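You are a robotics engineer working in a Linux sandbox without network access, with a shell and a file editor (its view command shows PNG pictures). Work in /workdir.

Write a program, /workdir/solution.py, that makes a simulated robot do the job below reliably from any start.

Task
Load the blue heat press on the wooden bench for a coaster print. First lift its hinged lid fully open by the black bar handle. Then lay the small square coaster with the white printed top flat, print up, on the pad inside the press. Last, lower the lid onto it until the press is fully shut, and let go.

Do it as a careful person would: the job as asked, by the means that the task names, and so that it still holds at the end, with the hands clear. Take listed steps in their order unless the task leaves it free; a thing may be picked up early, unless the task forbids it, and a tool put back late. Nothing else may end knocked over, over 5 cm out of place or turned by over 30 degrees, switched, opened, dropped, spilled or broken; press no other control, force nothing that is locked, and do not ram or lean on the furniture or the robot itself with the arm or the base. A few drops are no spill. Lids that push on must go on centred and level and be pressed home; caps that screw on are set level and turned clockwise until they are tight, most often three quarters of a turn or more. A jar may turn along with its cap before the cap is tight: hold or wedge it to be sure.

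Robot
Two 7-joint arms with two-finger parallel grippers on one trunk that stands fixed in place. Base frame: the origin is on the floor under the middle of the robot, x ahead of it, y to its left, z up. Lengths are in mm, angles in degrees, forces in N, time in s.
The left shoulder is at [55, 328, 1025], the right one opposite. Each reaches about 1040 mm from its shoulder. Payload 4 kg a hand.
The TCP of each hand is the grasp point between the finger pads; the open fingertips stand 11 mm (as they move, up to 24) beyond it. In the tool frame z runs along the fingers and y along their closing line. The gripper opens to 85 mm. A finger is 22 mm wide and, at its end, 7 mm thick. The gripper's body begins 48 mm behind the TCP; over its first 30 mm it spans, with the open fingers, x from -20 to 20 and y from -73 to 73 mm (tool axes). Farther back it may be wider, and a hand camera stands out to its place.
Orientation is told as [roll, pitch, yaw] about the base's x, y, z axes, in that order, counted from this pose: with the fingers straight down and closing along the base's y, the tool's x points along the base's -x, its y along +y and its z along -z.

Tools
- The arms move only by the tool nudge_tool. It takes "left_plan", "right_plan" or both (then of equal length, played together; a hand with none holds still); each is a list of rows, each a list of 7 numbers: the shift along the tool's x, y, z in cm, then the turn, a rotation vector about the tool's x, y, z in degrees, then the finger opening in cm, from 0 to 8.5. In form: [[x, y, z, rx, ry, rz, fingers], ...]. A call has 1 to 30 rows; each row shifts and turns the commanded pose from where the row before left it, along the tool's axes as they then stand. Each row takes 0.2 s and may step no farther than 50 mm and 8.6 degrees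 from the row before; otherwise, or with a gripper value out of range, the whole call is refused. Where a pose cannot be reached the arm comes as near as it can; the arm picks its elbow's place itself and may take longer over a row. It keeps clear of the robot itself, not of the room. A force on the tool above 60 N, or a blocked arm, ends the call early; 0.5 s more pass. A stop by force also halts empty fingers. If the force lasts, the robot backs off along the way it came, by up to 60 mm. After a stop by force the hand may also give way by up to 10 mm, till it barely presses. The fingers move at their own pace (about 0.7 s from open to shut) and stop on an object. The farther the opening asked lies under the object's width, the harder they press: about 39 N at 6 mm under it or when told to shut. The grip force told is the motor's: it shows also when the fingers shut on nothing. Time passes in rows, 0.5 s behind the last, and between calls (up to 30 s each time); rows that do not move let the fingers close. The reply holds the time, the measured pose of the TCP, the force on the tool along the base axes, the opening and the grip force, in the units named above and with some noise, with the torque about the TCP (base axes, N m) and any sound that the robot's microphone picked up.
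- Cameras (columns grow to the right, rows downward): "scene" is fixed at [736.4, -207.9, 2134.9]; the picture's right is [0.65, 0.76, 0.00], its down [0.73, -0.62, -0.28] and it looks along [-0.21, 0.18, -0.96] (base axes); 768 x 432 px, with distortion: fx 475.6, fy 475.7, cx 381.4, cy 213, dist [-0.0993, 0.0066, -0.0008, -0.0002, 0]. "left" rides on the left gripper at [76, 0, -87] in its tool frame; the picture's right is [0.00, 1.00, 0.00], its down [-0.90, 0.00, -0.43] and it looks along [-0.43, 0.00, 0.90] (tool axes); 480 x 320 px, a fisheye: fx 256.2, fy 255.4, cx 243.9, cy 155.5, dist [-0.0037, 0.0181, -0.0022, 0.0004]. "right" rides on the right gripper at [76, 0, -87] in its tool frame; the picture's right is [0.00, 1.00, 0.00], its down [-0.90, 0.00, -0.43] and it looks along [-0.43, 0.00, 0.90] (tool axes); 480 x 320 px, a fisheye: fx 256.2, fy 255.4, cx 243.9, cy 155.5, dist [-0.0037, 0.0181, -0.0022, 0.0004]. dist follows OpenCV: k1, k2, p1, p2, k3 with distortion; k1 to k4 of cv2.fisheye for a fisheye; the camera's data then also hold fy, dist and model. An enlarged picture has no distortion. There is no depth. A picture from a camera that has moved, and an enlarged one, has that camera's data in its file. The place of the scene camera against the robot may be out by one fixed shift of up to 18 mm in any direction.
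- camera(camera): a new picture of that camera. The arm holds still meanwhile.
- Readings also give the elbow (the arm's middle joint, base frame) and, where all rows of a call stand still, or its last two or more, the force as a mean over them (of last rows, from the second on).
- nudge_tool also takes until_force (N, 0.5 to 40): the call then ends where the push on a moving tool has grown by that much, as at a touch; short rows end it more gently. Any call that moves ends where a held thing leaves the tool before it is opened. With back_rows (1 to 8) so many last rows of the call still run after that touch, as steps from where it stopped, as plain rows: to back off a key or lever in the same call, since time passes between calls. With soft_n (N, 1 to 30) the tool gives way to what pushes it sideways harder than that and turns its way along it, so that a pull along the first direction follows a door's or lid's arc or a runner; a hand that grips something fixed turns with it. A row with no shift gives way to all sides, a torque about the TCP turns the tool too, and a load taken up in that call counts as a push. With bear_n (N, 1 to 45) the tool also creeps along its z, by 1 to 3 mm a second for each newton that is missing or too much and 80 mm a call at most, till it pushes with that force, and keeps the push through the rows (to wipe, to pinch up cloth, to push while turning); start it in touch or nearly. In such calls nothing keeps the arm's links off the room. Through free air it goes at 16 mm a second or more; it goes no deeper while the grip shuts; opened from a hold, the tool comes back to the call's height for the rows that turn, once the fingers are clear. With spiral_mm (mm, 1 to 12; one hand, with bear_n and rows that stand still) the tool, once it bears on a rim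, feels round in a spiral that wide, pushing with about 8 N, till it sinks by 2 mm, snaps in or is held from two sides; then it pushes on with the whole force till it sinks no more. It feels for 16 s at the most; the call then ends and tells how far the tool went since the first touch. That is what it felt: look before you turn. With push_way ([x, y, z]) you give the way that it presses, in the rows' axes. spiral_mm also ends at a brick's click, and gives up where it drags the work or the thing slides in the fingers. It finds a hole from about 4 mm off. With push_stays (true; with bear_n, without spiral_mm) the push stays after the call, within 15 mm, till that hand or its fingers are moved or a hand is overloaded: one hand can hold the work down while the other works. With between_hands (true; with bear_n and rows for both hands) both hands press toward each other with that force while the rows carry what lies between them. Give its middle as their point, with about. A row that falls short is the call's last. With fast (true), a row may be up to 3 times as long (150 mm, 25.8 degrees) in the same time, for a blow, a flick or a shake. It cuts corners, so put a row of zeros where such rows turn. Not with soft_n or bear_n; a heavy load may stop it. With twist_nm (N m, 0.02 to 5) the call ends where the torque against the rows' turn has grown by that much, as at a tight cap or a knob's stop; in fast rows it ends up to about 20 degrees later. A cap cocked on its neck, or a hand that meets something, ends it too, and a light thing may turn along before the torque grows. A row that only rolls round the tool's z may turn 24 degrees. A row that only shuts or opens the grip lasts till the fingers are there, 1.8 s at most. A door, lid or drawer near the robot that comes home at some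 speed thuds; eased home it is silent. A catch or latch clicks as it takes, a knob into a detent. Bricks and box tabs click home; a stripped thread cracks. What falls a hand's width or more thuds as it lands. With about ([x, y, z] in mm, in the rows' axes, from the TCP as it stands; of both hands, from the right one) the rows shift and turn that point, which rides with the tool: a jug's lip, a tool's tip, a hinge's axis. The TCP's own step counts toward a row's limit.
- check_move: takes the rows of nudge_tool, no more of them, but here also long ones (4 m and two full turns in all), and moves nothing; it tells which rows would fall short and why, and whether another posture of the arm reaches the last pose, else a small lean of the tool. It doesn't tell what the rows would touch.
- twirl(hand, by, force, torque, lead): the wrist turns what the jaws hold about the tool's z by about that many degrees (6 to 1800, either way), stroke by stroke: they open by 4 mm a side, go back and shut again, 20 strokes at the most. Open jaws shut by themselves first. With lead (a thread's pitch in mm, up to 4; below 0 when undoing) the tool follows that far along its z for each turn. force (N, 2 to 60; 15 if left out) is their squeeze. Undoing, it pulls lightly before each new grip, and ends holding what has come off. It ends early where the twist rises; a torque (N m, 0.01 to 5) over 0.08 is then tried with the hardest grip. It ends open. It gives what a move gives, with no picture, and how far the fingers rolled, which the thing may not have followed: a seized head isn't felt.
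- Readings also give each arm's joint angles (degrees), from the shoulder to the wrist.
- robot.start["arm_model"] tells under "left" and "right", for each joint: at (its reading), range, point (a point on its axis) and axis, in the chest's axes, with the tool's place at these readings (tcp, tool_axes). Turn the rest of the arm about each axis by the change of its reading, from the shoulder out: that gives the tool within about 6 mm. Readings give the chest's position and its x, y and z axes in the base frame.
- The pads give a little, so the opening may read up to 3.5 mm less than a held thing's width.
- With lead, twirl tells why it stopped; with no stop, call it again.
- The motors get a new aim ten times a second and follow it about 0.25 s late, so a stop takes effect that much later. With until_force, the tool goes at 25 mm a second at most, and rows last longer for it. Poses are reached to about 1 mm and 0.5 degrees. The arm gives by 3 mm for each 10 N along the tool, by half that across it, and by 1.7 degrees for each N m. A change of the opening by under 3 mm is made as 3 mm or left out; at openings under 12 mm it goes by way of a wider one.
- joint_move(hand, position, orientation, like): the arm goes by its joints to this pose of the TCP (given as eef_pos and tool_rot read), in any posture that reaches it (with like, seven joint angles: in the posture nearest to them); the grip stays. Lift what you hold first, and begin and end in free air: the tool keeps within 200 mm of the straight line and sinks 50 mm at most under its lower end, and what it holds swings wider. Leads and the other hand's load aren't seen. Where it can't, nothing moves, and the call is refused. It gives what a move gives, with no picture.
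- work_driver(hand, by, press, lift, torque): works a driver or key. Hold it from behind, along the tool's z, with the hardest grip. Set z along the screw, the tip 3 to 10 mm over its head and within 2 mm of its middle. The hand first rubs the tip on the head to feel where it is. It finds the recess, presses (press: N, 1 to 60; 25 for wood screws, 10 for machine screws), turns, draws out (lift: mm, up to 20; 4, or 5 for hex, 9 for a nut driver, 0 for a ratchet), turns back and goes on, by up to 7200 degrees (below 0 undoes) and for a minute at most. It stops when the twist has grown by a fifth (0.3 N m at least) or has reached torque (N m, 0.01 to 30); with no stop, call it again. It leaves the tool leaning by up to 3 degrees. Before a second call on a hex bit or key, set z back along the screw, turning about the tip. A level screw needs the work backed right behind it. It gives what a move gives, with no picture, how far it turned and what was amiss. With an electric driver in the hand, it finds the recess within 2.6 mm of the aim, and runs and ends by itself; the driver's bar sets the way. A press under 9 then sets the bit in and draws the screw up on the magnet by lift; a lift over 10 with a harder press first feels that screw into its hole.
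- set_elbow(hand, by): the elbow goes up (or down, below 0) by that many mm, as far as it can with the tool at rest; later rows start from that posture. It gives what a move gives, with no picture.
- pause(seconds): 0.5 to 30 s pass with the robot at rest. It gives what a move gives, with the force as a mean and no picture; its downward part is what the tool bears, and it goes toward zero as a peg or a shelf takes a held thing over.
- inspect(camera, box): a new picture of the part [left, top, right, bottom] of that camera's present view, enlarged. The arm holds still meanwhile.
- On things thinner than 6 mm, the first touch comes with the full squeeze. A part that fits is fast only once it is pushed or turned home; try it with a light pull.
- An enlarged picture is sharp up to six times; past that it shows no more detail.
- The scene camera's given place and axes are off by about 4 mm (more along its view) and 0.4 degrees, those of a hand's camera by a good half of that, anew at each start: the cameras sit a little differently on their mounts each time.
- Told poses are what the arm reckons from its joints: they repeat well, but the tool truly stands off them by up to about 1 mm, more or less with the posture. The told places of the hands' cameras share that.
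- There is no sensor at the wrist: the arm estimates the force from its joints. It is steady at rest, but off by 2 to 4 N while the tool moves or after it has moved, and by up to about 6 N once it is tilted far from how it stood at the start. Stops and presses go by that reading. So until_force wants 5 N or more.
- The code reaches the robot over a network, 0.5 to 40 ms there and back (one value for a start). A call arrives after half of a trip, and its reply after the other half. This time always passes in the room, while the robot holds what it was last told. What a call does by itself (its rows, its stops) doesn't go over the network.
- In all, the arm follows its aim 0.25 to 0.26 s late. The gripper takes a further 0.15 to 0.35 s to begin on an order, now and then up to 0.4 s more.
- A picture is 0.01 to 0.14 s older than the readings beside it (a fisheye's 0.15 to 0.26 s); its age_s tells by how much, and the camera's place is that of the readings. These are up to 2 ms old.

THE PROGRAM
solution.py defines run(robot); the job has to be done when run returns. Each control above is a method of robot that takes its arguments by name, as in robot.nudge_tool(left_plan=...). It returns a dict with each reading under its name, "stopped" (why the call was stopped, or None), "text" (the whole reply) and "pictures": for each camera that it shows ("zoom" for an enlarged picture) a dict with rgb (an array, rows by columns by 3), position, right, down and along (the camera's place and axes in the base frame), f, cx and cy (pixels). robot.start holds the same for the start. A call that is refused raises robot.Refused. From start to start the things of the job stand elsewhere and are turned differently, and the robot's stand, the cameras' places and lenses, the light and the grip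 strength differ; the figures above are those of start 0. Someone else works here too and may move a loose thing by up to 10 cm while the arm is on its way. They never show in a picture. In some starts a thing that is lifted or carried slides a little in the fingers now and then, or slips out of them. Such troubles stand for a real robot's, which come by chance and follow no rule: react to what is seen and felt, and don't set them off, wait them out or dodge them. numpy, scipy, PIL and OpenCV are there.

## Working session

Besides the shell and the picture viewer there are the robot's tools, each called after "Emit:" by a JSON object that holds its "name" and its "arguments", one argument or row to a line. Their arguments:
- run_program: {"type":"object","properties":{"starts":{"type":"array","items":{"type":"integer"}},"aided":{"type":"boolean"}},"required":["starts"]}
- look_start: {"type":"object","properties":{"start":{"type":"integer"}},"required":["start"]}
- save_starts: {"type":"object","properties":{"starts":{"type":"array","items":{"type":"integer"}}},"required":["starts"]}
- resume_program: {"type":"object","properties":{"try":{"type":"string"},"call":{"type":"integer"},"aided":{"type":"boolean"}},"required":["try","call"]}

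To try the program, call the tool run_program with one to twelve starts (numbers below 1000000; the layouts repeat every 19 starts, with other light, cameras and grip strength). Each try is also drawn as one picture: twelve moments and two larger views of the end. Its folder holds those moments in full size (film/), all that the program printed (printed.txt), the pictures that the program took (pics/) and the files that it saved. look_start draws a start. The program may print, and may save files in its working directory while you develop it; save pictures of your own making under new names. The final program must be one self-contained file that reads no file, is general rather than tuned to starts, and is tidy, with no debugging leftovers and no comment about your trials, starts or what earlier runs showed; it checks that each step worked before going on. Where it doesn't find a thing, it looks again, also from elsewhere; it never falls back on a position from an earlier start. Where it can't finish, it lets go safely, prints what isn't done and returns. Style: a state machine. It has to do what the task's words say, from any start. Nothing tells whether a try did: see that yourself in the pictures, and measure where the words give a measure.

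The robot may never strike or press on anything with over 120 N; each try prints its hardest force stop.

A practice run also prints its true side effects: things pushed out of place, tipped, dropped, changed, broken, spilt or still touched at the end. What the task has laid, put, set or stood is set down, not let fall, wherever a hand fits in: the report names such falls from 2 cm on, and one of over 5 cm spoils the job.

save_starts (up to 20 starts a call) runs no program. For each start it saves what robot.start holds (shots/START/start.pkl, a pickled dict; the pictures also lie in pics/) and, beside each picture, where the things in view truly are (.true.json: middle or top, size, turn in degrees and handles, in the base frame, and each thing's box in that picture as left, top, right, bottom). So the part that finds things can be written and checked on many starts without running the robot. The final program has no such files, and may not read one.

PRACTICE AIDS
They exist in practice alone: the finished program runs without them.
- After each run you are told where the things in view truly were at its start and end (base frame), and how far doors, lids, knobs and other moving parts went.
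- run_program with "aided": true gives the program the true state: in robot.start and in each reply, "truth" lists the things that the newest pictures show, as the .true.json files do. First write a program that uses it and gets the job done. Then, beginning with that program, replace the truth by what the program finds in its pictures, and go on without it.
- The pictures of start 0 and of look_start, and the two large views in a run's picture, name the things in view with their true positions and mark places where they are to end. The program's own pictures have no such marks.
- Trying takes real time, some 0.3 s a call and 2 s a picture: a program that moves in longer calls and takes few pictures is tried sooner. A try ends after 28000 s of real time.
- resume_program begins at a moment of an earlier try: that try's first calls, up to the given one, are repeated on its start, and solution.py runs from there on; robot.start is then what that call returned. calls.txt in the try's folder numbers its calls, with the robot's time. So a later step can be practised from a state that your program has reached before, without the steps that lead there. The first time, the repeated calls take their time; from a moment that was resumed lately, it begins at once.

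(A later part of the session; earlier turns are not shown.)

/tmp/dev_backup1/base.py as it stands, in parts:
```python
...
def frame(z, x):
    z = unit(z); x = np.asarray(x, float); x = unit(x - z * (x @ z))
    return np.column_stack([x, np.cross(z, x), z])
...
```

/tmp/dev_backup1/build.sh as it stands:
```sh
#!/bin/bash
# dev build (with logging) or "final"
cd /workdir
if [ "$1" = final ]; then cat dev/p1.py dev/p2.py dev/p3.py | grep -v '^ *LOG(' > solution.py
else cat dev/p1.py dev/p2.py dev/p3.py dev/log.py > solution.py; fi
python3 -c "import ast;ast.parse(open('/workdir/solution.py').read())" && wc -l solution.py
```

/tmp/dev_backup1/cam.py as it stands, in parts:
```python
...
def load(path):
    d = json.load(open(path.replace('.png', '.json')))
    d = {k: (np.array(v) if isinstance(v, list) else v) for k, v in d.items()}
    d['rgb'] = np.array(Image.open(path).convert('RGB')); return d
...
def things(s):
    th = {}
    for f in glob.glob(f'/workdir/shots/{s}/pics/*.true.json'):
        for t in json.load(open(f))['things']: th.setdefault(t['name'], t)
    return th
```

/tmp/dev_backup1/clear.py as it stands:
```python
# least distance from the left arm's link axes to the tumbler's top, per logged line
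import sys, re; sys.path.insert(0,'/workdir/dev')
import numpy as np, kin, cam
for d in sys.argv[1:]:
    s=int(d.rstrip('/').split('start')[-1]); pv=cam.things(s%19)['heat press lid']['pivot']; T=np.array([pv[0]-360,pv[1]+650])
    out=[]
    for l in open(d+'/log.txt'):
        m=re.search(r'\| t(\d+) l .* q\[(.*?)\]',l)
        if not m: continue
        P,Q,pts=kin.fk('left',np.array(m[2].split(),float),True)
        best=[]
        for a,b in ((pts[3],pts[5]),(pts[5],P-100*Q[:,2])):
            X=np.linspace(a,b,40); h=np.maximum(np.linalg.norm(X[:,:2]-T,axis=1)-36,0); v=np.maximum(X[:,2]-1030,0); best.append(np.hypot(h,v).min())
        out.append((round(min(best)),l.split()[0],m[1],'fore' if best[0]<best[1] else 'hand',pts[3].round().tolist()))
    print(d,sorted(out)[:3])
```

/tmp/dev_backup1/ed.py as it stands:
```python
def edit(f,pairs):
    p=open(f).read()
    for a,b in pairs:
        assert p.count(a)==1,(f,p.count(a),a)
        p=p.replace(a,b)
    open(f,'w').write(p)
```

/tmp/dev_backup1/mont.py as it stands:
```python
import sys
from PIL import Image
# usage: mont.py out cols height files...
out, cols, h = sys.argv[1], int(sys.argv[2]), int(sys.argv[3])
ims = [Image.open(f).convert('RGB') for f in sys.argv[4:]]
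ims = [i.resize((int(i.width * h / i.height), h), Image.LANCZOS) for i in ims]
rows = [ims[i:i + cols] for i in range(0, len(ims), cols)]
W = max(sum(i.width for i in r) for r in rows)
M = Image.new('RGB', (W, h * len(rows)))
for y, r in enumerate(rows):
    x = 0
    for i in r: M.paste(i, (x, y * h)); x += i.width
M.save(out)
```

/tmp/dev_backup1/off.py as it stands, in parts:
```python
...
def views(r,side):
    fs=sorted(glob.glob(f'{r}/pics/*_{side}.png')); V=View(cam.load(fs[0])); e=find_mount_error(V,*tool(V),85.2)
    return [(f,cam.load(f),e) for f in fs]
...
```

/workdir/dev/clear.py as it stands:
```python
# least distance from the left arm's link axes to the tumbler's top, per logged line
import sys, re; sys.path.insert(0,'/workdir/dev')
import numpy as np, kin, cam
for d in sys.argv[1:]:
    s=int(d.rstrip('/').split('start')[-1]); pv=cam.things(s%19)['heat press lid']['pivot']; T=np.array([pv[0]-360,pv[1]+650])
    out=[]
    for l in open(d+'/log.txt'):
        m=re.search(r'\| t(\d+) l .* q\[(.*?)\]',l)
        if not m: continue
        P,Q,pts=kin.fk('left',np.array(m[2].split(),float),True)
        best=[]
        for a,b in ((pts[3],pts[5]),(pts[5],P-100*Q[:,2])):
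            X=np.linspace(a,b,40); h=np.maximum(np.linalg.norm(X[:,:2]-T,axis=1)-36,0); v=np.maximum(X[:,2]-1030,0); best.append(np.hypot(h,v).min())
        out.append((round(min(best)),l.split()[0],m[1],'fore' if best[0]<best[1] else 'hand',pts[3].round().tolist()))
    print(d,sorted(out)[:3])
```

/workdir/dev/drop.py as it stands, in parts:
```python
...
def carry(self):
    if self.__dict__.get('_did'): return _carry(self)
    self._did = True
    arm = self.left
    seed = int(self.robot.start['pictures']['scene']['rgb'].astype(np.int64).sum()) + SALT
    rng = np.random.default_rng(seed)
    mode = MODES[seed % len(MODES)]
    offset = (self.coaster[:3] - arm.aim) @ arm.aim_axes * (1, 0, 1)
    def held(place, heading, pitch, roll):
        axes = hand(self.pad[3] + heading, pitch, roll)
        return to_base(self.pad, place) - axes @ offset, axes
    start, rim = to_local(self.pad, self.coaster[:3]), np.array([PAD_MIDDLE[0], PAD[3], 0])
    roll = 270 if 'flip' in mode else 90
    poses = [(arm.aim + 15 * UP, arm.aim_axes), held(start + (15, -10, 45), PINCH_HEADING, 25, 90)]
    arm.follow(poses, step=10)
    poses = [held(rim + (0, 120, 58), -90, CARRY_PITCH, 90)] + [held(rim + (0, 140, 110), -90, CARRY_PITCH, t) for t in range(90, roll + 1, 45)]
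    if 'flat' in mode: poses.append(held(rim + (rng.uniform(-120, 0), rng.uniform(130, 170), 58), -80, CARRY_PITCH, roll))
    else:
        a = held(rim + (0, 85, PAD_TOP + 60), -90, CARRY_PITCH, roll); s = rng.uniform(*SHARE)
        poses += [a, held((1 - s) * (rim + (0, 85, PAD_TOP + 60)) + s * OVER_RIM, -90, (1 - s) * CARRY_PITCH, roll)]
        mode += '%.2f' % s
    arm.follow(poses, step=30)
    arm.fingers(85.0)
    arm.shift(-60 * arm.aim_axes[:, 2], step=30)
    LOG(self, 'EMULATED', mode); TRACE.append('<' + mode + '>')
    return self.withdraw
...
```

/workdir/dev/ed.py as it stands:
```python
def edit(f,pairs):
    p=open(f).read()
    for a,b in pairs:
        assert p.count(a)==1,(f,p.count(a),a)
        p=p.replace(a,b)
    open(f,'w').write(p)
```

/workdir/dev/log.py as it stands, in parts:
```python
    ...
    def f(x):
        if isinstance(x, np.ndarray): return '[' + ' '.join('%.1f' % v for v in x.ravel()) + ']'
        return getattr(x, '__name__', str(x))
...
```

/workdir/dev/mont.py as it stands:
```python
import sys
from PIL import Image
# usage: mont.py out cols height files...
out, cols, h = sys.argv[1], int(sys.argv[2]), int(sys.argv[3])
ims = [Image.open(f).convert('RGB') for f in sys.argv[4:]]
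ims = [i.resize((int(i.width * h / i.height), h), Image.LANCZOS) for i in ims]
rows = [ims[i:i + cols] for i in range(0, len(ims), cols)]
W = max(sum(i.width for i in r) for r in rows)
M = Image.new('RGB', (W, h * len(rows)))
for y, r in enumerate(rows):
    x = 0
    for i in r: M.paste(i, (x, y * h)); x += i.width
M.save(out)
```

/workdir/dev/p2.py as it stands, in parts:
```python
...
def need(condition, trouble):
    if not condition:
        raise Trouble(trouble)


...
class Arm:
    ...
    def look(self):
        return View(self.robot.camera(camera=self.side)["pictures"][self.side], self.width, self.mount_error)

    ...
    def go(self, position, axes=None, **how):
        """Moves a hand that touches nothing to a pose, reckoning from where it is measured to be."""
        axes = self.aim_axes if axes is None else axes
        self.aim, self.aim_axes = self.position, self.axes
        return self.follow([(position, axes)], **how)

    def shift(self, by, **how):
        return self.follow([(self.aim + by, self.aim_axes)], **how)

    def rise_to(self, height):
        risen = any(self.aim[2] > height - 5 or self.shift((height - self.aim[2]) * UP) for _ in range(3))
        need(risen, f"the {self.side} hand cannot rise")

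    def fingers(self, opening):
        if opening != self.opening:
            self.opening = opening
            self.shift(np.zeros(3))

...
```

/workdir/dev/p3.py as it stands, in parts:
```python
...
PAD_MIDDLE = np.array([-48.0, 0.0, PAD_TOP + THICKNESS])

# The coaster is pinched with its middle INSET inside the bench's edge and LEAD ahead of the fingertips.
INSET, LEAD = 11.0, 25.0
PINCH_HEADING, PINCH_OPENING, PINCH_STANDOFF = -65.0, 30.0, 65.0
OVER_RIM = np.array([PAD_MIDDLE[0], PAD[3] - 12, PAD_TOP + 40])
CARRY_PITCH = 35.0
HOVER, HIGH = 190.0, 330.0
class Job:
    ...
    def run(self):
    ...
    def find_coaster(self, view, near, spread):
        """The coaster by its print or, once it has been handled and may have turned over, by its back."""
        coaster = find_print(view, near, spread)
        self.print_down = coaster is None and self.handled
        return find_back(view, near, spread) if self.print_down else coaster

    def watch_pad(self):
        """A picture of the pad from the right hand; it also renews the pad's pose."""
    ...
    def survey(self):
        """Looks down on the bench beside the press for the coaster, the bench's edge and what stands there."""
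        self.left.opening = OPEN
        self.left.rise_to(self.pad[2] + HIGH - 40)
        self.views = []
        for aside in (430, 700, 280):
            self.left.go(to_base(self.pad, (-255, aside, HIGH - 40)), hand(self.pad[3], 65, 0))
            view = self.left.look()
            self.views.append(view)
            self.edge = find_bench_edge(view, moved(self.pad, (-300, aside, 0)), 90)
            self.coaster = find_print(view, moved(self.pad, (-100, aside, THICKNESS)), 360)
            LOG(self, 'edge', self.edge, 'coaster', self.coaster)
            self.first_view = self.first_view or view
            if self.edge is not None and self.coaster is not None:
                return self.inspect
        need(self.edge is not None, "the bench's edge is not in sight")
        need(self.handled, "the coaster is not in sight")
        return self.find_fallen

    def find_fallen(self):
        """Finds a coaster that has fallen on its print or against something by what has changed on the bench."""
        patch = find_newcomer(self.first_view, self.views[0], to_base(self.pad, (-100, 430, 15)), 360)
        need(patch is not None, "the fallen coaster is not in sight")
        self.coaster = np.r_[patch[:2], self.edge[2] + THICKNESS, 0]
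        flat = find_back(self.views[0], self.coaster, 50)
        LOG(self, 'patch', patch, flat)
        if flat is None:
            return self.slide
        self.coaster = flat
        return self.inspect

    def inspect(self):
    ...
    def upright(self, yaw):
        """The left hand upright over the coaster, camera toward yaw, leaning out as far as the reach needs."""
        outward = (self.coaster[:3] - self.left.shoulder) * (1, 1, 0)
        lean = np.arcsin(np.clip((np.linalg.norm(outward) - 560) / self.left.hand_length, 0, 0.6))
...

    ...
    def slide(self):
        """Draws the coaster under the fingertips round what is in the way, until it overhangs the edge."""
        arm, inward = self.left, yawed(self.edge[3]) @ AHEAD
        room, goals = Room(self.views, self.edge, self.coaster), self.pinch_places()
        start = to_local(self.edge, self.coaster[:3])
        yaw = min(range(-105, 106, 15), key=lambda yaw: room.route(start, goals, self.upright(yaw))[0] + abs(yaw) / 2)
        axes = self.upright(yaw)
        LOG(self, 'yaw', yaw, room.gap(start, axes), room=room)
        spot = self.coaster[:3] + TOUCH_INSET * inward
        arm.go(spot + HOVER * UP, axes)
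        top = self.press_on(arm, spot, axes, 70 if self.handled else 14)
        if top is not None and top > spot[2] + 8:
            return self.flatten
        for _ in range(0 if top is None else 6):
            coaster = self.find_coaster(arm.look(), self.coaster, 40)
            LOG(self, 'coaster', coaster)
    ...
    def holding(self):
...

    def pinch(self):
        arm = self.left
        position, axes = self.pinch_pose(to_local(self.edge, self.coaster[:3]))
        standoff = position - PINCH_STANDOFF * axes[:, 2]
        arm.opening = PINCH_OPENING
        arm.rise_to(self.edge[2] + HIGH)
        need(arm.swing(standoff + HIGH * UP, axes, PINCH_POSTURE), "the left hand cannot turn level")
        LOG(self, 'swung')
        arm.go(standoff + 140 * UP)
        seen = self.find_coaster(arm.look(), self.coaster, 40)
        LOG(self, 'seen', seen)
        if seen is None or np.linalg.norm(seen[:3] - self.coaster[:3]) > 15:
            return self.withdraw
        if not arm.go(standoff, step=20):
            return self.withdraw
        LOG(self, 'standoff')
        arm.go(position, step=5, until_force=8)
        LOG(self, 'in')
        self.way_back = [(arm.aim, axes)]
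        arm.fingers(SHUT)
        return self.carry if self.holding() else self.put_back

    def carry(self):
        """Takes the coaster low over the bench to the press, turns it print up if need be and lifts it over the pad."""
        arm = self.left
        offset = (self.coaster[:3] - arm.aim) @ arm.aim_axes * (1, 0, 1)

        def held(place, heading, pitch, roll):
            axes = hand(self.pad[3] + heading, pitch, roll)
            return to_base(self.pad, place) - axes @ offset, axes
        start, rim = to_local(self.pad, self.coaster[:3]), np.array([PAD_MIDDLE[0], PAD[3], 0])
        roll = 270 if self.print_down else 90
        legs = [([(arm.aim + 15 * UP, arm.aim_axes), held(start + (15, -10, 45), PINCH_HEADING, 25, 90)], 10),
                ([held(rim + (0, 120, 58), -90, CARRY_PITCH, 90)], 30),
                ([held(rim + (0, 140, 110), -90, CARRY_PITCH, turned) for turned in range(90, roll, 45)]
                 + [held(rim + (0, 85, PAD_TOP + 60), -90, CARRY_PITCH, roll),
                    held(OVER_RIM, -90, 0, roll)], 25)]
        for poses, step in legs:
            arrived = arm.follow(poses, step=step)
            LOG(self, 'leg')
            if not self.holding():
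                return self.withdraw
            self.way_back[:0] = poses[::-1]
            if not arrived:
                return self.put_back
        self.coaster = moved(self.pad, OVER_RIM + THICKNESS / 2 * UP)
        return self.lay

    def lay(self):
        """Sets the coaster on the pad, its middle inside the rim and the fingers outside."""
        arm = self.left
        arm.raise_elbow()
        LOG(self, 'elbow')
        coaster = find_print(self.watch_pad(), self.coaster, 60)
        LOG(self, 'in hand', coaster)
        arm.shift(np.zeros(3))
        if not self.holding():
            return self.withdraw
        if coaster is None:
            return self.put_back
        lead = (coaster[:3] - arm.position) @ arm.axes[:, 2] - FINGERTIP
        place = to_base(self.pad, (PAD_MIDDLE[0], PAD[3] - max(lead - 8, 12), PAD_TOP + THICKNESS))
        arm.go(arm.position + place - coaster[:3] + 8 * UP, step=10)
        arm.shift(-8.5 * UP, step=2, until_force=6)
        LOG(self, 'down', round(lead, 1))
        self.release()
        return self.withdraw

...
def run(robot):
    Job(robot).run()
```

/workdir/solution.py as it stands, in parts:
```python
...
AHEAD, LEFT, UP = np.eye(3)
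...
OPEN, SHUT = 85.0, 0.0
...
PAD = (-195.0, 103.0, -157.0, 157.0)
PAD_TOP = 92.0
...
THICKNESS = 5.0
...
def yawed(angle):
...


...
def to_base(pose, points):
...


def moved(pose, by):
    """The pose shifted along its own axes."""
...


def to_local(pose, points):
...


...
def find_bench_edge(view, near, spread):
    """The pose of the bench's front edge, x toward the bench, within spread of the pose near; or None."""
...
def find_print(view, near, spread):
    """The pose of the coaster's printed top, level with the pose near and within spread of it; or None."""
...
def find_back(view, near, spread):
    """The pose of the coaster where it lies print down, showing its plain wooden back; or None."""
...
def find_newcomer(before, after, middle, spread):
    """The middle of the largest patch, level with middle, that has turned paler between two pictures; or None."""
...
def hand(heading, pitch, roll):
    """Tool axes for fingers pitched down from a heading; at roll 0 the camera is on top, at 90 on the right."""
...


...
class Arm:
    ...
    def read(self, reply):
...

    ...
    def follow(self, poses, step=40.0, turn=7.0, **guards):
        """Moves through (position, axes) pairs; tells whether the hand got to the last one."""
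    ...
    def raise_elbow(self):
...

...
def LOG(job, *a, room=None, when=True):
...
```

```bash
cd /workdir; python3 - <<'E'
import sys; sys.path.insert(0,'dev')
from ed import edit
p=open('dev/p3.py').read()
a=p.index('    def carry(self):'); b=p.index('    def lay(self):')
p=p[:a]+'''    def carry(self):
        """Takes the coaster low over the bench to the press, turns it print up if need be and brings it over the pad.

        The hand stays pitched, and so its wrist high, until the elbow is raised for the level hand.
        """
        arm = self.left
        offset = (self.coaster[:3] - arm.aim) @ arm.aim_axes * (1, 0, 1)
        roll = 270 if self.print_down else 90

        def held(place, heading, pitch, roll):
            axes = hand(self.pad[3] + heading, pitch, roll)
            return to_base(self.pad, place) - axes @ offset, axes
        start = to_local(self.pad, self.coaster[:3])
        lift = [(arm.aim + 15 * UP, arm.aim_axes), held(start + (15, -10, 45), PINCH_HEADING, 25, 90)]
        turn = [held(BESIDE_PRESS + (0, 20, 50), -90, CARRY_PITCH, turned) for turned in range(90, roll, 45)]
        rise = [held(OVER_RIM + (0, 95, 30), -90, CARRY_PITCH, roll), held(OVER_RIM + 25 * UP, -90, 18, roll)]
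        if (self.convey(lift, 10) and self.convey([held(BESIDE_PRESS, -85, CARRY_PITCH, 90)], 30)
                and self.convey(turn + rise, 25)):
            arm.raise_elbow()
            LOG(self, 'elbow')
            if self.convey([held(OVER_RIM, -90, 0, roll)], 15):
                return self.lay
        return self.put_back if self.holding() else self.withdraw

    def convey(self, poses, step):
        """Moves the left hand through poses; tells whether it got there and still holds the coaster."""
        arrived = self.left.follow(poses, step=step)
        LOG(self, 'leg')
        if arrived:
            self.way_back[:0] = poses[::-1]
        return arrived and self.holding()

'''+p[b:]
open('dev/p3.py','w').write(p)
edit('dev/p3.py',[('''        arm.raise_elbow()
        LOG(self, 'elbow')
        coaster = find_print(self.watch_pad(), self.coaster, 60)
''','''        coaster = find_print(self.watch_pad(), moved(self.pad, OVER_RIM + THICKNESS / 2 * UP), 60)
'''),
('OVER_RIM = np.array([PAD_MIDDLE[0], PAD[3] - 12, PAD_TOP + 40])','''BESIDE_PRESS = np.array([PAD_MIDDLE[0], PAD[3] + 120, 58])
OVER_RIM = np.array([PAD_MIDDLE[0], PAD[3] - 12, PAD_TOP + 30])'''),
])
E
dev/build.sh; (echo "MODES=['lean','fliplean']; SALT=0; SHARE=(0.1,0.7)"; cat dev/drop.py) >> solution.py
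```

```text
1069 solution.py
```

Emit:
{"name": "run_program", "arguments": {
  "starts": [0,1,4,5],
  "aided": true
}}

```text
start 0: the program ran to its end; ended at 110 s after 50 calls; force stops 0; side effects: coaster tipped; coaster was dropped, not set down; picture: runs/026_start0/film.png
truly, at the start (base frame, mm): heat press lid middle [712.0, -200.0, 1024.0], turned to -0.0 degrees (shut 0.0, open 60.0); wood coaster middle [541.0, 315.0, 902.0], turned 160.0 degrees; steel tumbler middle [560.0, 450.0, 965.0], turned 0.0 degrees; heat press power switch middle [503.0, -80.0, 948.0], turned to -20.0 degrees (shut -20.0, open 20.0); heat press middle [750.0, -200.0, 975.0], turned -90.0 degrees
truly, at the end (base frame, mm): heat press lid middle [794.0, -200.0, 1218.0], turned to 60.0 degrees (shut 0.0, open 60.0); wood coaster middle [800.0, 81.0, 902.0], turned 85.0 degrees; heat press pad top [700.0, -200.0, 992.0], turned -90.0 degrees; heat press power switch middle [503.0, -80.0, 948.0], turned to -20.0 degrees (shut -20.0, open 20.0); heat press middle [750.0, -200.0, 975.0], turned -90.0 degrees; steel tumbler middle [560.0, 450.0, 965.0], turned 0.0 degrees
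truly, parts that move: heat press lid turns from 0 (shut) to 60 (open) degrees: -0 at the start, -0 to 60 on the way, 60 at the end; heat press power switch turns from -20 (shut) to 20 (open) degrees: -20 at the start, -20 to -20 on the way, -20 at the end; tumbler press power switch turns from -20 (shut) to 20 (open) degrees: -20 at the start, -20 to -20 on the way, -20 at the end; resin cabinet top drawer slides from 0 (shut) to 380 (open) mm: 0 at the start, 0 to 0 on the way, 0 at the end
Not done: lay the coaster on the pad, shut the lid (the left hand cannot rise).
get_ready locate_press measure_hinge open_lid check_pad survey inspect slide inspect pinch carry <lean0.36> withdraw

start 1: the program ran to its end; ended at 239 s after 123 calls; force stops 0; side effects: none; picture: runs/026_start1/film.png
truly, at the start (base frame, mm): heat press lid middle [662.0, -200.0, 1024.0], turned to -0.0 degrees (shut 0.0, open 60.0); wood coaster middle [634.0, 240.0, 902.0], turned -172.0 degrees; steel tumbler middle [510.0, 450.0, 965.0], turned 0.0 degrees; heat press power switch middle [453.0, -80.0, 948.0], turned to -20.0 degrees (shut -20.0, open 20.0); heat press middle [700.0, -200.0, 975.0], turned -90.0 degrees; tumbler press power switch middle [713.0, 495.0, 959.0], turned to -20.0 degrees (shut -20.0, open 20.0)
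truly, at the end (base frame, mm): heat press lid middle [662.0, -200.0, 1025.0], turned to 0.1 degrees (shut 0.0, open 60.0); wood coaster middle [649.0, -201.0, 994.0], turned 134.0 degrees; heat press pad top [650.0, -200.0, 992.0], turned -90.0 degrees; heat press power switch middle [453.0, -80.0, 948.0], turned to -20.0 degrees (shut -20.0, open 20.0); steel tumbler middle [510.0, 450.0, 965.0], turned 0.0 degrees; heat press middle [700.0, -200.0, 975.0], turned -90.0 degrees
truly, parts that move: heat press lid turns from 0 (shut) to 60 (open) degrees: -0 at the start, -0 to 60 on the way, 0.1 at the end; heat press power switch turns from -20 (shut) to 20 (open) degrees: -20 at the start, -20 to -20 on the way, -20 at the end; tumbler press power switch turns from -20 (shut) to 20 (open) degrees: -20 at the start, -20 to -20 on the way, -20 at the end; resin cabinet top drawer slides from 0 (shut) to 380 (open) mm: 0 at the start, 0 to 0 on the way, 0 at the end
Done: the coaster lies on the pad and the press is shut.
get_ready locate_press measure_hinge open_lid check_pad survey inspect slide inspect pinch carry <lean0.45> withdraw check_pad survey inspect slide inspect pinch carry lay withdraw check_pad centre check_pad shut_lid

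start 4: the program ran to its end; ended at 274 s after 131 calls; force stops 0; side effects: none; picture: runs/026_start4/film.png
truly, at the start (base frame, mm): heat press lid middle [612.0, -250.0, 1024.0], turned to -0.0 degrees (shut 0.0, open 60.0); wood coaster middle [487.0, 34.0, 902.0], turned 81.0 degrees; steel tumbler middle [460.0, 400.0, 965.0], turned 0.0 degrees; heat press power switch middle [403.0, -130.0, 948.0], turned to -20.0 degrees (shut -20.0, open 20.0); heat press middle [650.0, -250.0, 975.0], turned -90.0 degrees; tumbler press power switch middle [663.0, 445.0, 959.0], turned to -20.0 degrees (shut -20.0, open 20.0); steel tumbler middle [460.0, 700.0, 965.0], turned 0.0 degrees; tumbler press middle [740.0, 532.0, 975.0], turned -90.0 degrees
truly, at the end (base frame, mm): heat press lid middle [612.0, -250.0, 1025.0], turned to 0.1 degrees (shut 0.0, open 60.0); wood coaster middle [600.0, -252.0, 994.0], turned 52.0 degrees; heat press pad top [600.0, -250.0, 992.0], turned -90.0 degrees; steel tumbler middle [460.0, 400.0, 965.0], turned 0.0 degrees; heat press power switch middle [403.0, -130.0, 948.0], turned to -20.0 degrees (shut -20.0, open 20.0); heat press middle [650.0, -250.0, 975.0], turned -90.0 degrees; tumbler press power switch middle [663.0, 445.0, 959.0], turned to -20.0 degrees (shut -20.0, open 20.0)
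truly, parts that move: heat press lid turns from 0 (shut) to 60 (open) degrees: -0 at the start, -0 to 60 on the way, 0.1 at the end; heat press power switch turns from -20 (shut) to 20 (open) degrees: -20 at the start, -20 to -20 on the way, -20 at the end; tumbler press power switch turns from -20 (shut) to 20 (open) degrees: -20 at the start, -20 to -20 on the way, -20 at the end; resin cabinet top drawer slides from 0 (shut) to 380 (open) mm: 0 at the start, 0 to 0 on the way, 0 at the end; tumbler press clamp turns from 0 (shut) to 100 (open) degrees: 100 at the start, 100 to 100 on the way, 100 at the end
Done: the coaster lies on the pad and the press is shut.
get_ready locate_press measure_hinge open_lid check_pad survey inspect slide inspect pinch carry <fliplean0.43> withdraw check_pad survey find_fallen inspect slide inspect pinch carry lay withdraw check_pad centre check_pad shut_lid

start 5: the program ran to its end; ended at 314 s after 163 calls; force stops 0; side effects: none; picture: runs/026_start5/film.png
truly, at the start (base frame, mm): heat press lid middle [612.0, -200.0, 1024.0], turned to -0.0 degrees (shut 0.0, open 60.0); wood coaster middle [452.0, 250.0, 902.0], turned -65.0 degrees; steel tumbler middle [460.0, 450.0, 965.0], turned 0.0 degrees; heat press power switch middle [403.0, -80.0, 948.0], turned to -20.0 degrees (shut -20.0, open 20.0); heat press middle [650.0, -200.0, 975.0], turned -90.0 degrees; tumbler press power switch middle [663.0, 495.0, 959.0], turned to -20.0 degrees (shut -20.0, open 20.0)
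truly, at the end (base frame, mm): heat press lid middle [612.0, -200.0, 1025.0], turned to 0.1 degrees (shut 0.0, open 60.0); wood coaster middle [599.0, -199.0, 994.0], turned -92.0 degrees; heat press pad top [600.0, -200.0, 992.0], turned -90.0 degrees; steel tumbler middle [460.0, 450.0, 965.0], turned 0.0 degrees; heat press power switch middle [403.0, -80.0, 948.0], turned to -20.0 degrees (shut -20.0, open 20.0); heat press middle [650.0, -200.0, 975.0], turned -90.0 degrees
truly, parts that move: heat press lid turns from 0 (shut) to 60 (open) degrees: -0 at the start, -0 to 60 on the way, 0.1 at the end; heat press power switch turns from -20 (shut) to 20 (open) degrees: -20 at the start, -20 to -20 on the way, -20 at the end; tumbler press power switch turns from -20 (shut) to 20 (open) degrees: -20 at the start, -20 to -20 on the way, -20 at the end; resin cabinet top drawer slides from 0 (shut) to 380 (open) mm: 0 at the start, 0 to 0 on the way, 0 at the end; tumbler press clamp turns from 0 (shut) to 100 (open) degrees: 100 at the start, 100 to 100 on the way, 100 at the end
Done: the coaster lies on the pad and the press is shut.
get_ready locate_press measure_hinge open_lid check_pad survey inspect slide inspect pinch put_back withdraw check_pad survey inspect slide inspect pinch carry <fliplean0.65> withdraw check_pad survey find_fallen inspect slide inspect pinch carry lay withdraw check_pad centre check_pad shut_lid
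```

```bash
cd /workdir; python3 dev/clear.py runs/026_*; sed -n '/^carry/,$p' runs/026_start0/log.txt | cut -c1-230; for s in 1 4 5; do echo; sed -n '/^EMUL/,$p' runs/026_start$s/log.txt | sed -n '1,/^pinch/p' | grep "^patch\|^coaster\|^edge\|^touch\|^yaw\|SHORT\|^leg" | cut -c1-120; done
```

```text
runs/026_start0 [(103, 'coaster', '72', 'hand', [286.0, 359.0, 1378.0]), (103, 'leg', '72', 'hand', [286.0, 359.0, 1378.0]), (103, 'touch', '72', 'hand', [286.0, 359.0, 1378.0])]
runs/026_start1 [(100, 'released', '183', 'fore', [400.0, 402.0, 1261.0]), (100, 'withdraw', '183', 'fore', [400.0, 402.0, 1261.0]), (102, 'down', '180', 'fore', [429.0, 388.0, 1218.0])]
runs/026_start4 [(110, 'coaster', '78', 'hand', [159.0, 382.0, 1430.0]), (110, 'inspect', '79', 'hand', [152.0, 381.0, 1432.0]), (112, 'inspect', '170', 'hand', [57.0, 337.0, 1446.0])]
runs/026_start5 [(81, 'EMULATED', '165', 'fore', [379.0, 595.0, 1097.0]), (81, 'withdraw', '165', 'fore', [379.0, 595.0, 1097.0]), (116, 'down', '259', 'fore', [426.0, 387.0, 1224.0])]
carry | t96 l p[427 349 902] F[0 1 -2] w4.8 q[-72 68 -28 115 -51 69 -105] 
EMULATED lean0.36 | t106 l p[679 110 1083] F[1 0 -1] w85.2 q[-14 52 -20 56 -52 81 -166] 
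withdraw | t106 l p[679 110 1083] F[1 0 -1] w85.2 q[-14 52 -20 56 -52 81 -166] 
     ! t108 left hand out of reach, approached as far as the arm can: row 4 (row 4: joint 7 at its end (1 is at the shoulder); short by 35.0 mm and 0.0 degrees)
SHORT [-3.4 -2.7 -34.1] [0.1 0.0 -0.6] | t108 l p[678 110 1195] F[0 0 -1] w85.2 q[3 48 27 44 -87 105 -175] 
     ! t109 left hand out of reach, approached as far as the arm can: row 1 (row 1: joint 7 at its end (1 is at the shoulder); short by 31.0 mm and 0.0 degrees)
SHORT [-0.6 -0.6 -30.6] [-0.0 -0.1 -0.0] | t109 l p[677 110 1199] F[-2 0 0] w85.2 q[3 48 27 43 -87 105 -176] 
     ! t110 left hand out of reach, approached as far as the arm can: row 1 (row 1: joint 7 at its end (1 is at the shoulder); short by 28.0 mm and 0.0 degrees)
SHORT [-0.5 -0.9 -28.1] [0.3 0.2 -0.4] | t110 l p[677 109 1201] F[-2 0 0] w85.2 q[3 47 27 43 -87 105 -176] 

edge [406.5 231.3 899.3 0.1] coaster [618.4 137.2 904.3 60.6] | t123 l p[444 230 1189] F[0 1 1] w85.2 q[-5 -5 -23 90 6 7
coaster [617.5 137.7 904.3 61.2] | t126 l p[619 138 1095] F[0 -2 1] w0.0 q[9 37 -23 48 14 90 -26] 
yaw -15 [77.9 98.0 101.9 98.0 42.0] | t126 l p[619 138 1095] F[0 -2 1] w0.0 q[9 37 -23 48 14 90 -26] 
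touch 904.6 | t139 l p[632 138 930] F[-1 -1 4] w0.0 q[7 43 -23 69 18 65 -15] 
coaster [614.2 136.4 904.3 60.2] | t139 l p[632 138 930] F[-1 -1 4] w0.0 q[7 43 -23 69 18 65 -15] 
leg [-129.5 75.6 -0.0] offset [20.0 0.3 0.0] | t139 l p[632 138 930] F[-1 -1 4] w0.0 q[7 43 -23 69 18 65 -15] 
coaster [486.8 209.6 904.6 60.0] | t142 l p[504 211 930] F[3 -4 6] w0.0 q[-4 25 -26 101 14 50 -12] 
leg [-69.3 41.7 -0.0] offset [19.7 0.4 0.0] | t142 l p[504 211 930] F[3 -4 6] w0.0 q[-4 25 -26 101 14 50 -12] 
coaster [418.1 252.2 904.6 60.2] | t145 l p[435 253 930] F[2 -2 6] w0.0 q[-12 16 -27 114 9 45 -5] 
coaster [418.1 255.6 904.6 61.0] | t149 l p[419 252 1094] F[2 -1 0] w0.0 q[-10 9 -27 89 4 83 -17] 
edge [406.2 255.6 899.6 0.8] | t149 l p[419 252 1094] F[2 -1 0] w0.0 q[-10 9 -27 89 4 83 -17] 

edge [355.1 183.5 899.6 -0.2] coaster None | t131 l p[397 183 1189] F[2 1 1] w85.2 q[-4 -9 -31 92 7 73 -28] 
edge [356.2 453.5 899.6 -0.1] coaster None | t134 l p[398 454 1189] F[2 0 2] w85.2 q[-12 -11 15 95 -8 74 28] 
edge [354.4 33.5 899.6 -0.3] coaster None | t138 l p[396 31 1191] F[2 0 1] w85.2 q[16 11 -49 77 30 84 -64] 
patch [611.3 -21.4 914.6] [621.3 -6.3 904.6 -18.0] | t138 l p[396 31 1191] F[2 0 1] w85.2 q[16 11 -49 77 30 84 -64] 
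coaster [621.5 -5.8 904.6 -17.4] | t142 l p[621 -5 1098] F[0 0 1] w0.0 q[14 40 -44 50 32 79 -46] 
yaw 105 [-5.0 71.9 43.0 43.0 132.0] | t142 l p[621 -5 1098] F[0 0 1] w0.0 q[14 40 -44 50 32 79 -46] 
touch 903.9 | t158 l p[630 -5 931] F[0 1 4] w0.0 q[19 43 -22 72 21 51 -149] 
coaster [621.8 -6.3 904.6 -17.4] | t158 l p[630 -5 931] F[0 1 4] w0.0 q[19 43 -22 72 21 51 -149] 
leg [-93.6 117.2 -0.0] offset [14.4 -2.7 0.0] | t158 l p[630 -5 931] F[0 1 4] w0.0 q[19 43 -22 72 21 51 -149] 
SHORT [2.9 -3.0 2.9] [0.6 0.6 -0.0] | t162 l p[539 109 931] F[4 -2 7] w0.0 q[4 27 -27 101 18 36 -145] 
coaster [531.4 107.7 903.9 -17.5] | t162 l p[539 109 931] F[4 -2 7] w0.0 q[4 27 -27 101 18 36 -145] 
leg [-102.6 109.5 -0.0] offset [14.2 -2.3 0.0] | t162 l p[539 109 931] F[4 -2 7] w0.0 q[4 27 -27 101 18 36 -145] 
SHORT [3.8 -1.6 2.9] [0.9 0.4 -0.1] | t166 l p[437 220 931] F[4 -2 11] w0.0 q[-19 12 -35 124 4 28 -123] 
coaster [430.2 218.9 903.9 -21.5] | t166 l p[437 220 931] F[4 -2 11] w0.0 q[-19 12 -35 124 4 28 -123] 
leg [-63.5 64.5 -0.0] offset [13.8 -2.6 0.0] | t166 l p[437 220 931] F[4 -2 11] w0.0 q[-19 12 -35 124 4 28 -123] 
SHORT [5.8 -0.9 2.9] [1.0 0.3 -0.1] | t168 l p[376 285 931] F[5 -4 13] w0.0 q[-44 2 -44 134 -16 29 -91] 
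coaster [368.2 284.0 903.9 -21.1] | t168 l p[376 285 931] F[5 -4 13] w0.0 q[-44 2 -44 134 -16 29 -91] 
coaster [364.1 288.9 903.9 -21.9] | t175 l p[369 284 1095] F[1 0 0] w0.0 q[-30 2 -39 96 1 83 -9] 
edge [355.8 289.0 898.9 -0.8] | t175 l p[369 284 1095] F[1 0 0] w0.0 q[-30 2 -39 96 1 83 -9] 

edge [355.0 232.0 899.2 -0.2] coaster None | t179 l p[393 232 1189] F[2 2 2] w85.2 q[-6 -13 -22 95 2 73 -17] 
edge [354.5 502.0 899.2 0.0] coaster None | t182 l p[395 503 1189] F[2 2 0] w85.2 q[-13 -7 23 92 -12 75 38] 
edge [354.1 82.0 899.2 -0.1] coaster None | t186 l p[393 83 1187] F[0 0 0] w85.2 q[6 3 -46 84 22 79 -54] 
patch [598.7 40.4 914.2] [600.9 45.6 904.2 21.3] | t186 l p[393 83 1187] F[0 0 0] w85.2 q[6 3 -46 84 22 79 -54] 
coaster [601.3 45.0 904.2 21.8] | t189 l p[601 46 1095] F[0 0 0] w0.0 q[12 40 -41 47 28 90 -41] 
yaw 75 [-1.0 43.0 63.0 30.0 112.0] | t189 l p[601 46 1095] F[0 0 0] w0.0 q[12 40 -41 47 28 90 -41] 
touch 903.1 | t204 l p[612 48 928] F[-1 -1 4] w0.0 q[14 43 -26 71 21 60 -116] 
coaster [601.1 46.6 904.2 21.8] | t204 l p[612 48 928] F[-1 -1 4] w0.0 q[14 43 -26 71 21 60 -116] 
leg [-101.8 110.2 -0.0] offset [14.9 -0.2 0.0] | t204 l p[612 48 928] F[-1 -1 4] w0.0 q[14 43 -26 71 21 60 -116] 
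coaster [500.3 155.0 903.1 21.9] | t208 l p[511 158 928] F[2 -1 5] w0.0 q[0 26 -28 100 16 46 -110] 
leg [-109.3 102.8 -0.0] offset [15.0 0.5 0.0] | t208 l p[511 158 928] F[2 -1 5] w0.0 q[0 26 -28 100 16 46 -110] 
coaster [391.9 258.0 903.1 21.6] | t212 l p[403 260 929] F[4 -2 6] w0.0 q[-19 10 -31 123 4 38 -90] 
leg [-26.6 24.0 -0.0] offset [14.9 0.5 0.0] | t212 l p[403 260 929] F[4 -2 6] w0.0 q[-19 10 -31 123 4 38 -90] 
coaster [366.4 281.5 903.1 24.8] | t214 l p[377 285 929] F[3 -3 6] w0.0 q[-24 6 -31 127 -1 38 -81] 
coaster [364.5 283.0 903.1 24.2] | t219 l p[366 282 1093] F[2 0 1] w0.0 q[-23 1 -32 97 0 82 -9] 
edge [354.6 283.0 898.1 -0.4] | t219 l p[366 282 1093] F[2 0 1] w0.0 q[-23 1 -32 97 0 82 -9] 
```

```bash
cd /workdir; python3 - <<'E'
import sys; sys.path.insert(0,'dev')
import cam; print(cam.things(0)['heat press'])
from ed import edit
edit('dev/p2.py',[('''    def rise_to(self, height):
        risen = any(self.aim[2] > height - 5 or self.shift((height - self.aim[2]) * UP) for _ in range(3))
        need(risen, f"the {self.side} hand cannot rise")
''','''    def rise_to(self, height, axes=None):
        above = np.append(self.aim[:2], height)
        risen = any(self.aim[2] > height - 5 or self.go(above, axes) for _ in range(3))
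        need(risen, f"the {self.side} hand cannot rise")
''')])
edit('dev/p3.py',[('''        arm.rise_to(self.edge[2] + HIGH)
        arm.go(np.append(arm.home[:2], arm.aim[2]))
''','''        levelling = np.cross(arm.aim_axes[:, 2], yawed(self.edge[3] + PINCH_HEADING) @ AHEAD)
        arm.rise_to(self.edge[2] + HIGH, Rotation.from_rotvec(levelling).as_matrix() @ arm.aim_axes)
        arm.go(np.append(arm.home[:2], arm.aim[2]))
'''),
('''        for aside in (430, 700, 280):
            self.left.go(to_base(self.pad, (-255, aside, HIGH - 40)), hand(self.pad[3], 65, 0))
            view = self.left.look()
            self.views.append(view)
            self.edge = find_bench_edge(view, moved(self.pad, (-300, aside, 0)), 90)
            self.coaster = find_print(view, moved(self.pad, (-100, aside, THICKNESS)), 360)
''','''        for ahead, aside in LOOKOUTS:
            self.left.go(to_base(self.pad, (ahead, aside, LOOKOUT_HEIGHT)), hand(self.pad[3], 65, 0))
            view = self.left.look()
            self.views.append(view)
            if self.edge is None:
                self.edge = find_bench_edge(view, moved(self.pad, (-300, aside, 0)), 90)
            self.coaster = self.find_coaster(view, moved(self.pad, (ahead + 155, aside, THICKNESS)), 360)
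'''),
('self.left.rise_to(self.pad[2] + HIGH - 40)','self.left.rise_to(self.pad[2] + LOOKOUT_HEIGHT)'),
('''        return self.find_fallen

    def find_fallen(self):
        """Finds a coaster that has fallen on its print or against something by what has changed on the bench."""
        patch = find_newcomer(self.first_view, self.views[0], to_base(self.pad, (-100, 430, 15)), 360)
        need(patch is not None, "the fallen coaster is not in sight")
        self.coaster = np.r_[patch[:2], self.edge[2] + THICKNESS, 0]
        flat = find_back(self.views[0], self.coaster, 50)
        LOG(self, 'patch', patch, flat)
        if flat is None:
            return self.slide
        self.coaster = flat
        return self.inspect
''','''        return self.find_leaning

    def find_leaning(self):
        """Finds a coaster that has fallen against something by what has changed on the bench."""
        patch = find_newcomer(self.first_view, self.views[0], to_base(self.pad, (-100, 430, 20)), 360)
        need(patch is not None, "the fallen coaster is not in sight")
        self.coaster = np.r_[patch[:2], self.edge[2] + THICKNESS, 0]
        LOG(self, 'patch', patch)
        return self.slide
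'''),
('''        axes = self.upright(yaw)
''','''        arm.opening, axes = SHUT, self.upright(yaw)
'''),
('''# The coaster is pinched''','''# Places of the left hand from which it looks over the bench, in the press's frame.
LOOKOUTS, LOOKOUT_HEIGHT = ((-255, 430), (-255, 700), (-255, 280), (-90, 380)), 290.0

# The coaster is pinched'''),
])
edit('dev/drop.py',[('''    else:
        a =''','''    elif 'ledge' in mode:
        y = rng.uniform(*LEDGE); mode += '%.0f' % y
        poses += [held(rim + (0, y + 20, 95), -85, 20, roll), held(rim + (rng.uniform(-100, 0), y, 68), -80, 12, roll)]
    else:
        a ='''),
("    arm.fingers(85.0)\n    arm.shift(-60 * arm.aim_axes[:, 2], step=30)\n","    arm.fingers(30.0 if 'ledge' in mode else 85.0)\n    arm.shift(-50 * arm.aim_axes[:, 2] + 25 * UP, step=30)\n")])
E
dev/build.sh; (echo "MODES=['ledge','flipledge']; SALT=0; SHARE=(0.1,0.7); LEDGE=(52,68)"; cat dev/drop.py) >> solution.py
```

```text
{'name': 'heat press', 'centre': [750.0, -200.0, 975.0], 'size': [360.0, 460.0, 150.0], 'yaw': -90.0, 'tilt': 0, 'foot_top_z': [900.0, 1050.0], 'box': [271, 234, 502, 451]}
1071 solution.py
```

Emit:
{"name": "run_program", "arguments": {
  "starts": [0,1,4],
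  "aided": true
}}

```text
start 0: the program ran to its end; ended at 298 s after 153 calls; force stops 0; side effects: none; picture: runs/027_start0/film.png
truly, at the start (base frame, mm): heat press lid middle [712.0, -200.0, 1024.0], turned to -0.0 degrees (shut 0.0, open 60.0); wood coaster middle [541.0, 315.0, 902.0], turned 160.0 degrees; steel tumbler middle [560.0, 450.0, 965.0], turned 0.0 degrees; heat press power switch middle [503.0, -80.0, 948.0], turned to -20.0 degrees (shut -20.0, open 20.0); heat press middle [750.0, -200.0, 975.0], turned -90.0 degrees
truly, at the end (base frame, mm): heat press lid middle [712.0, -200.0, 1025.0], turned to 0.1 degrees (shut 0.0, open 60.0); wood coaster middle [700.0, -199.0, 994.0], turned 112.0 degrees; heat press pad top [700.0, -200.0, 992.0], turned -90.0 degrees; heat press power switch middle [503.0, -80.0, 948.0], turned to -20.0 degrees (shut -20.0, open 20.0); steel tumbler middle [560.0, 450.0, 965.0], turned 0.0 degrees; heat press middle [750.0, -200.0, 975.0], turned -90.0 degrees
truly, parts that move: heat press lid turns from 0 (shut) to 60 (open) degrees: -0 at the start, -0 to 60 on the way, 0.1 at the end; heat press power switch turns from -20 (shut) to 20 (open) degrees: -20 at the start, -20 to -20 on the way, -20 at the end; tumbler press power switch turns from -20 (shut) to 20 (open) degrees: -20 at the start, -20 to -20 on the way, -20 at the end; resin cabinet top drawer slides from 0 (shut) to 380 (open) mm: 0 at the start, 0 to 0 on the way, 0 at the end; blank cabinet left door turns from 0 (shut) to 100 (open) degrees: 0 at the start, 0 to 0 on the way, 0 at the end
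Done: the coaster lies on the pad and the press is shut.
get_ready locate_press measure_hinge open_lid check_pad survey inspect slide inspect pinch put_back withdraw check_pad survey inspect slide inspect pinch carry <ledge59> withdraw check_pad survey inspect slide inspect pinch carry lay withdraw check_pad centre check_pad shut_lid

start 1: the program ran to its end; ended at 243 s after 121 calls; force stops 0; side effects: none; picture: runs/027_start1/film.png
truly, at the start (base frame, mm): heat press lid middle [662.0, -200.0, 1024.0], turned to -0.0 degrees (shut 0.0, open 60.0); wood coaster middle [634.0, 240.0, 902.0], turned -172.0 degrees; steel tumbler middle [510.0, 450.0, 965.0], turned 0.0 degrees; heat press power switch middle [453.0, -80.0, 948.0], turned to -20.0 degrees (shut -20.0, open 20.0); heat press middle [700.0, -200.0, 975.0], turned -90.0 degrees; tumbler press power switch middle [713.0, 495.0, 959.0], turned to -20.0 degrees (shut -20.0, open 20.0)
truly, at the end (base frame, mm): heat press lid middle [662.0, -200.0, 1025.0], turned to 0.1 degrees (shut 0.0, open 60.0); wood coaster middle [655.0, -196.0, 994.0], turned 141.0 degrees; heat press pad top [650.0, -200.0, 992.0], turned -90.0 degrees; heat press power switch middle [453.0, -80.0, 948.0], turned to -20.0 degrees (shut -20.0, open 20.0); steel tumbler middle [510.0, 451.0, 965.0], turned -1.0 degrees; heat press middle [700.0, -200.0, 975.0], turned -90.0 degrees
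truly, parts that move: heat press lid turns from 0 (shut) to 60 (open) degrees: -0 at the start, -0 to 60 on the way, 0.1 at the end; heat press power switch turns from -20 (shut) to 20 (open) degrees: -20 at the start, -20 to -20 on the way, -20 at the end; tumbler press power switch turns from -20 (shut) to 20 (open) degrees: -20 at the start, -20 to -20 on the way, -20 at the end; resin cabinet top drawer slides from 0 (shut) to 380 (open) mm: 0 at the start, 0 to 0 on the way, 0 at the end
Done: the coaster lies on the pad and the press is shut.
get_ready locate_press measure_hinge open_lid check_pad survey inspect slide inspect pinch carry <ledge61> withdraw check_pad survey inspect slide inspect pinch carry lay withdraw check_pad centre check_pad shut_lid

start 4: the program ran to its end; ended at 249 s after 127 calls; force stops 0; side effects: none; picture: runs/027_start4/film.png
truly, at the start (base frame, mm): heat press lid middle [612.0, -250.0, 1024.0], turned to -0.0 degrees (shut 0.0, open 60.0); wood coaster middle [487.0, 34.0, 902.0], turned 81.0 degrees; steel tumbler middle [460.0, 400.0, 965.0], turned 0.0 degrees; heat press power switch middle [403.0, -130.0, 948.0], turned to -20.0 degrees (shut -20.0, open 20.0); heat press middle [650.0, -250.0, 975.0], turned -90.0 degrees; tumbler press power switch middle [663.0, 445.0, 959.0], turned to -20.0 degrees (shut -20.0, open 20.0); steel tumbler middle [460.0, 700.0, 965.0], turned 0.0 degrees; tumbler press middle [740.0, 532.0, 975.0], turned -90.0 degrees
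truly, at the end (base frame, mm): heat press lid middle [612.0, -250.0, 1025.0], turned to 0.1 degrees (shut 0.0, open 60.0); wood coaster middle [602.0, -254.0, 994.0], turned 38.0 degrees; heat press pad top [600.0, -250.0, 992.0], turned -90.0 degrees; steel tumbler middle [448.0, 405.0, 965.0], turned 1.0 degrees; heat press power switch middle [403.0, -130.0, 948.0], turned to -20.0 degrees (shut -20.0, open 20.0); heat press middle [650.0, -250.0, 975.0], turned -90.0 degrees; tumbler press power switch middle [663.0, 445.0, 959.0], turned to -20.0 degrees (shut -20.0, open 20.0)
truly, parts that move: heat press lid turns from 0 (shut) to 60 (open) degrees: -0 at the start, -0 to 60 on the way, 0.1 at the end; heat press power switch turns from -20 (shut) to 20 (open) degrees: -20 at the start, -20 to -20 on the way, -20 at the end; tumbler press power switch turns from -20 (shut) to 20 (open) degrees: -20 at the start, -20 to -20 on the way, -20 at the end; resin cabinet top drawer slides from 0 (shut) to 380 (open) mm: 0 at the start, 0 to 0 on the way, 0 at the end
Done: the coaster lies on the pad and the press is shut.
get_ready locate_press measure_hinge open_lid check_pad survey inspect slide inspect pinch carry <flipledge61> withdraw check_pad survey inspect slide inspect pinch carry lay withdraw check_pad centre check_pad shut_lid
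```

```bash
cd /workdir; python3 dev/clear.py runs/027_*; for s in 0 1 4; do echo; sed -n '/^EMUL/,$p' runs/027_start$s/log.txt | sed -n '1,/^pinch/p' | grep "^patch\|^coaster\|^edge\|^touch\|^yaw\|SHORT\|^leg" | cut -c1-120 | head -7; done; python3 - <<'E'
import glob,subprocess
fs=[]
for s in (0,1,4):
    P=sorted(glob.glob(f'/workdir/runs/027_start{s}/pics/*_left.png'))
    import json
    sv=[f for f in P if 1250<json.load(open(f[:-3]+'json'))['position'][2]<1330]
    fs.append(sv[-1])
print(fs); subprocess.run(['python3','/workdir/dev/mont.py','/tmp/m.png','3','320']+fs)
E
```

```text
runs/027_start0 [(51, 'EMULATED', '162', 'hand', [359.0, 497.0, 1269.0]), (51, 'withdraw', '162', 'hand', [359.0, 497.0, 1269.0]), (94, 'released', '240', 'fore', [423.0, 387.0, 1230.0])]
runs/027_start1 [(47, 'EMULATED', '107', 'hand', [306.0, 562.0, 1276.0]), (47, 'withdraw', '107', 'hand', [306.0, 562.0, 1276.0]), (105, 'down', '185', 'fore', [429.0, 388.0, 1218.0])]
runs/027_start4 [(33, 'SHORT', '108', 'fore', [385.0, 589.0, 1090.0]), (33, 'SHORT', '110', 'fore', [385.0, 589.0, 1090.0]), (51, 'EMULATED', '111', 'fore', [350.0, 625.0, 1104.0])]

edge [454.8 253.4 899.6 -0.1] coaster [673.4 55.2 904.6 46.3] | t178 l p[494 232 1190] F[0 1 -1] w85.2 q[-3 1 -21 84 9 7
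coaster [673.1 55.3 904.6 47.6] | t180 l p[674 55 1094] F[1 2 0] w0.0 q[15 37 -22 52 16 71 -32] 
yaw 45 [9.0 38.0 98.0 55.0 122.0] | t180 l p[674 55 1094] F[1 2 0] w0.0 q[15 37 -22 52 16 71 -32] 
touch 903.2 | t194 l p[679 58 929] F[-1 2 4] w0.0 q[18 41 -10 74 10 44 -76] 
coaster [670.2 57.0 904.6 45.9] | t194 l p[679 58 929] F[-1 2 4] w0.0 q[18 41 -10 74 10 44 -76] 
leg [-5.9 20.0 -0.0] offset [16.8 -2.3 0.0] | t194 l p[679 58 929] F[-1 2 4] w0.0 q[18 41 -10 74 10 44 -76] 
coaster [667.7 74.4 903.2 40.2] | t195 l p[675 77 929] F[2 -2 4] w0.0 q[16 40 -10 77 9 42 -74] 

edge [406.1 244.4 899.4 0.1] coaster [578.0 50.9 904.4 78.8] | t124 l p[446 235 1189] F[2 1 1] w85.2 q[-4 -5 -21 90 6 71
coaster [577.9 48.6 904.4 78.9] | t126 l p[578 50 1094] F[-1 1 0] w0.0 q[18 38 -26 47 16 92 -37] 
yaw 75 [4.0 43.0 68.0 35.0 121.9] | t126 l p[578 50 1094] F[-1 1 0] w0.0 q[18 38 -26 47 16 92 -37] 
touch 904.1 | t140 l p[592 51 929] F[-1 -1 6] w0.0 q[22 41 -10 70 8 64 -108] 
coaster [575.0 48.6 904.4 78.2] | t140 l p[592 51 929] F[-1 -1 6] w0.0 q[22 41 -10 70 8 64 -108] 
leg [-94.2 116.8 -0.0] offset [19.7 1.2 0.0] | t140 l p[592 51 929] F[-1 -1 6] w0.0 q[22 41 -10 70 8 64 -108] 
coaster [489.5 156.2 904.1 93.2] | t144 l p[500 166 929] F[2 -5 6] w0.0 q[12 25 -11 99 5 51 -100] 

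edge [354.4 284.1 899.8 0.1] coaster [579.8 19.9 904.8 66.0] | t125 l p[396 182 1189] F[2 1 1] w85.2 q[-4 -9 -31 92 7 73
coaster [581.7 16.8 904.8 66.2] | t128 l p[580 20 1096] F[1 -1 2] w0.0 q[17 39 -34 48 23 89 -42] 
yaw -15 [24.0 38.0 118.0 60.0 52.0] | t128 l p[580 20 1096] F[1 -1 2] w0.0 q[17 39 -34 48 23 89 -42] 
touch 904.2 | t141 l p[595 19 930] F[0 0 6] w0.0 q[13 45 -35 70 28 63 -33] 
coaster [580.2 19.0 904.8 66.8] | t141 l p[595 19 930] F[0 0 6] w0.0 q[13 45 -35 70 28 63 -33] 
leg [-94.4 116.5 -0.0] offset [18.3 -2.0 0.0] | t141 l p[595 19 930] F[0 0 6] w0.0 q[13 45 -35 70 28 63 -33] 
coaster [487.6 134.3 904.2 66.7] | t145 l p[502 135 930] F[2 -2 6] w0.0 q[-4 29 -38 99 23 49 -28] 
['/workdir/runs/027_start0/pics/109_left.png', '/workdir/runs/027_start1/pics/073_left.png', '/workdir/runs/027_start4/pics/075_left.png']
```

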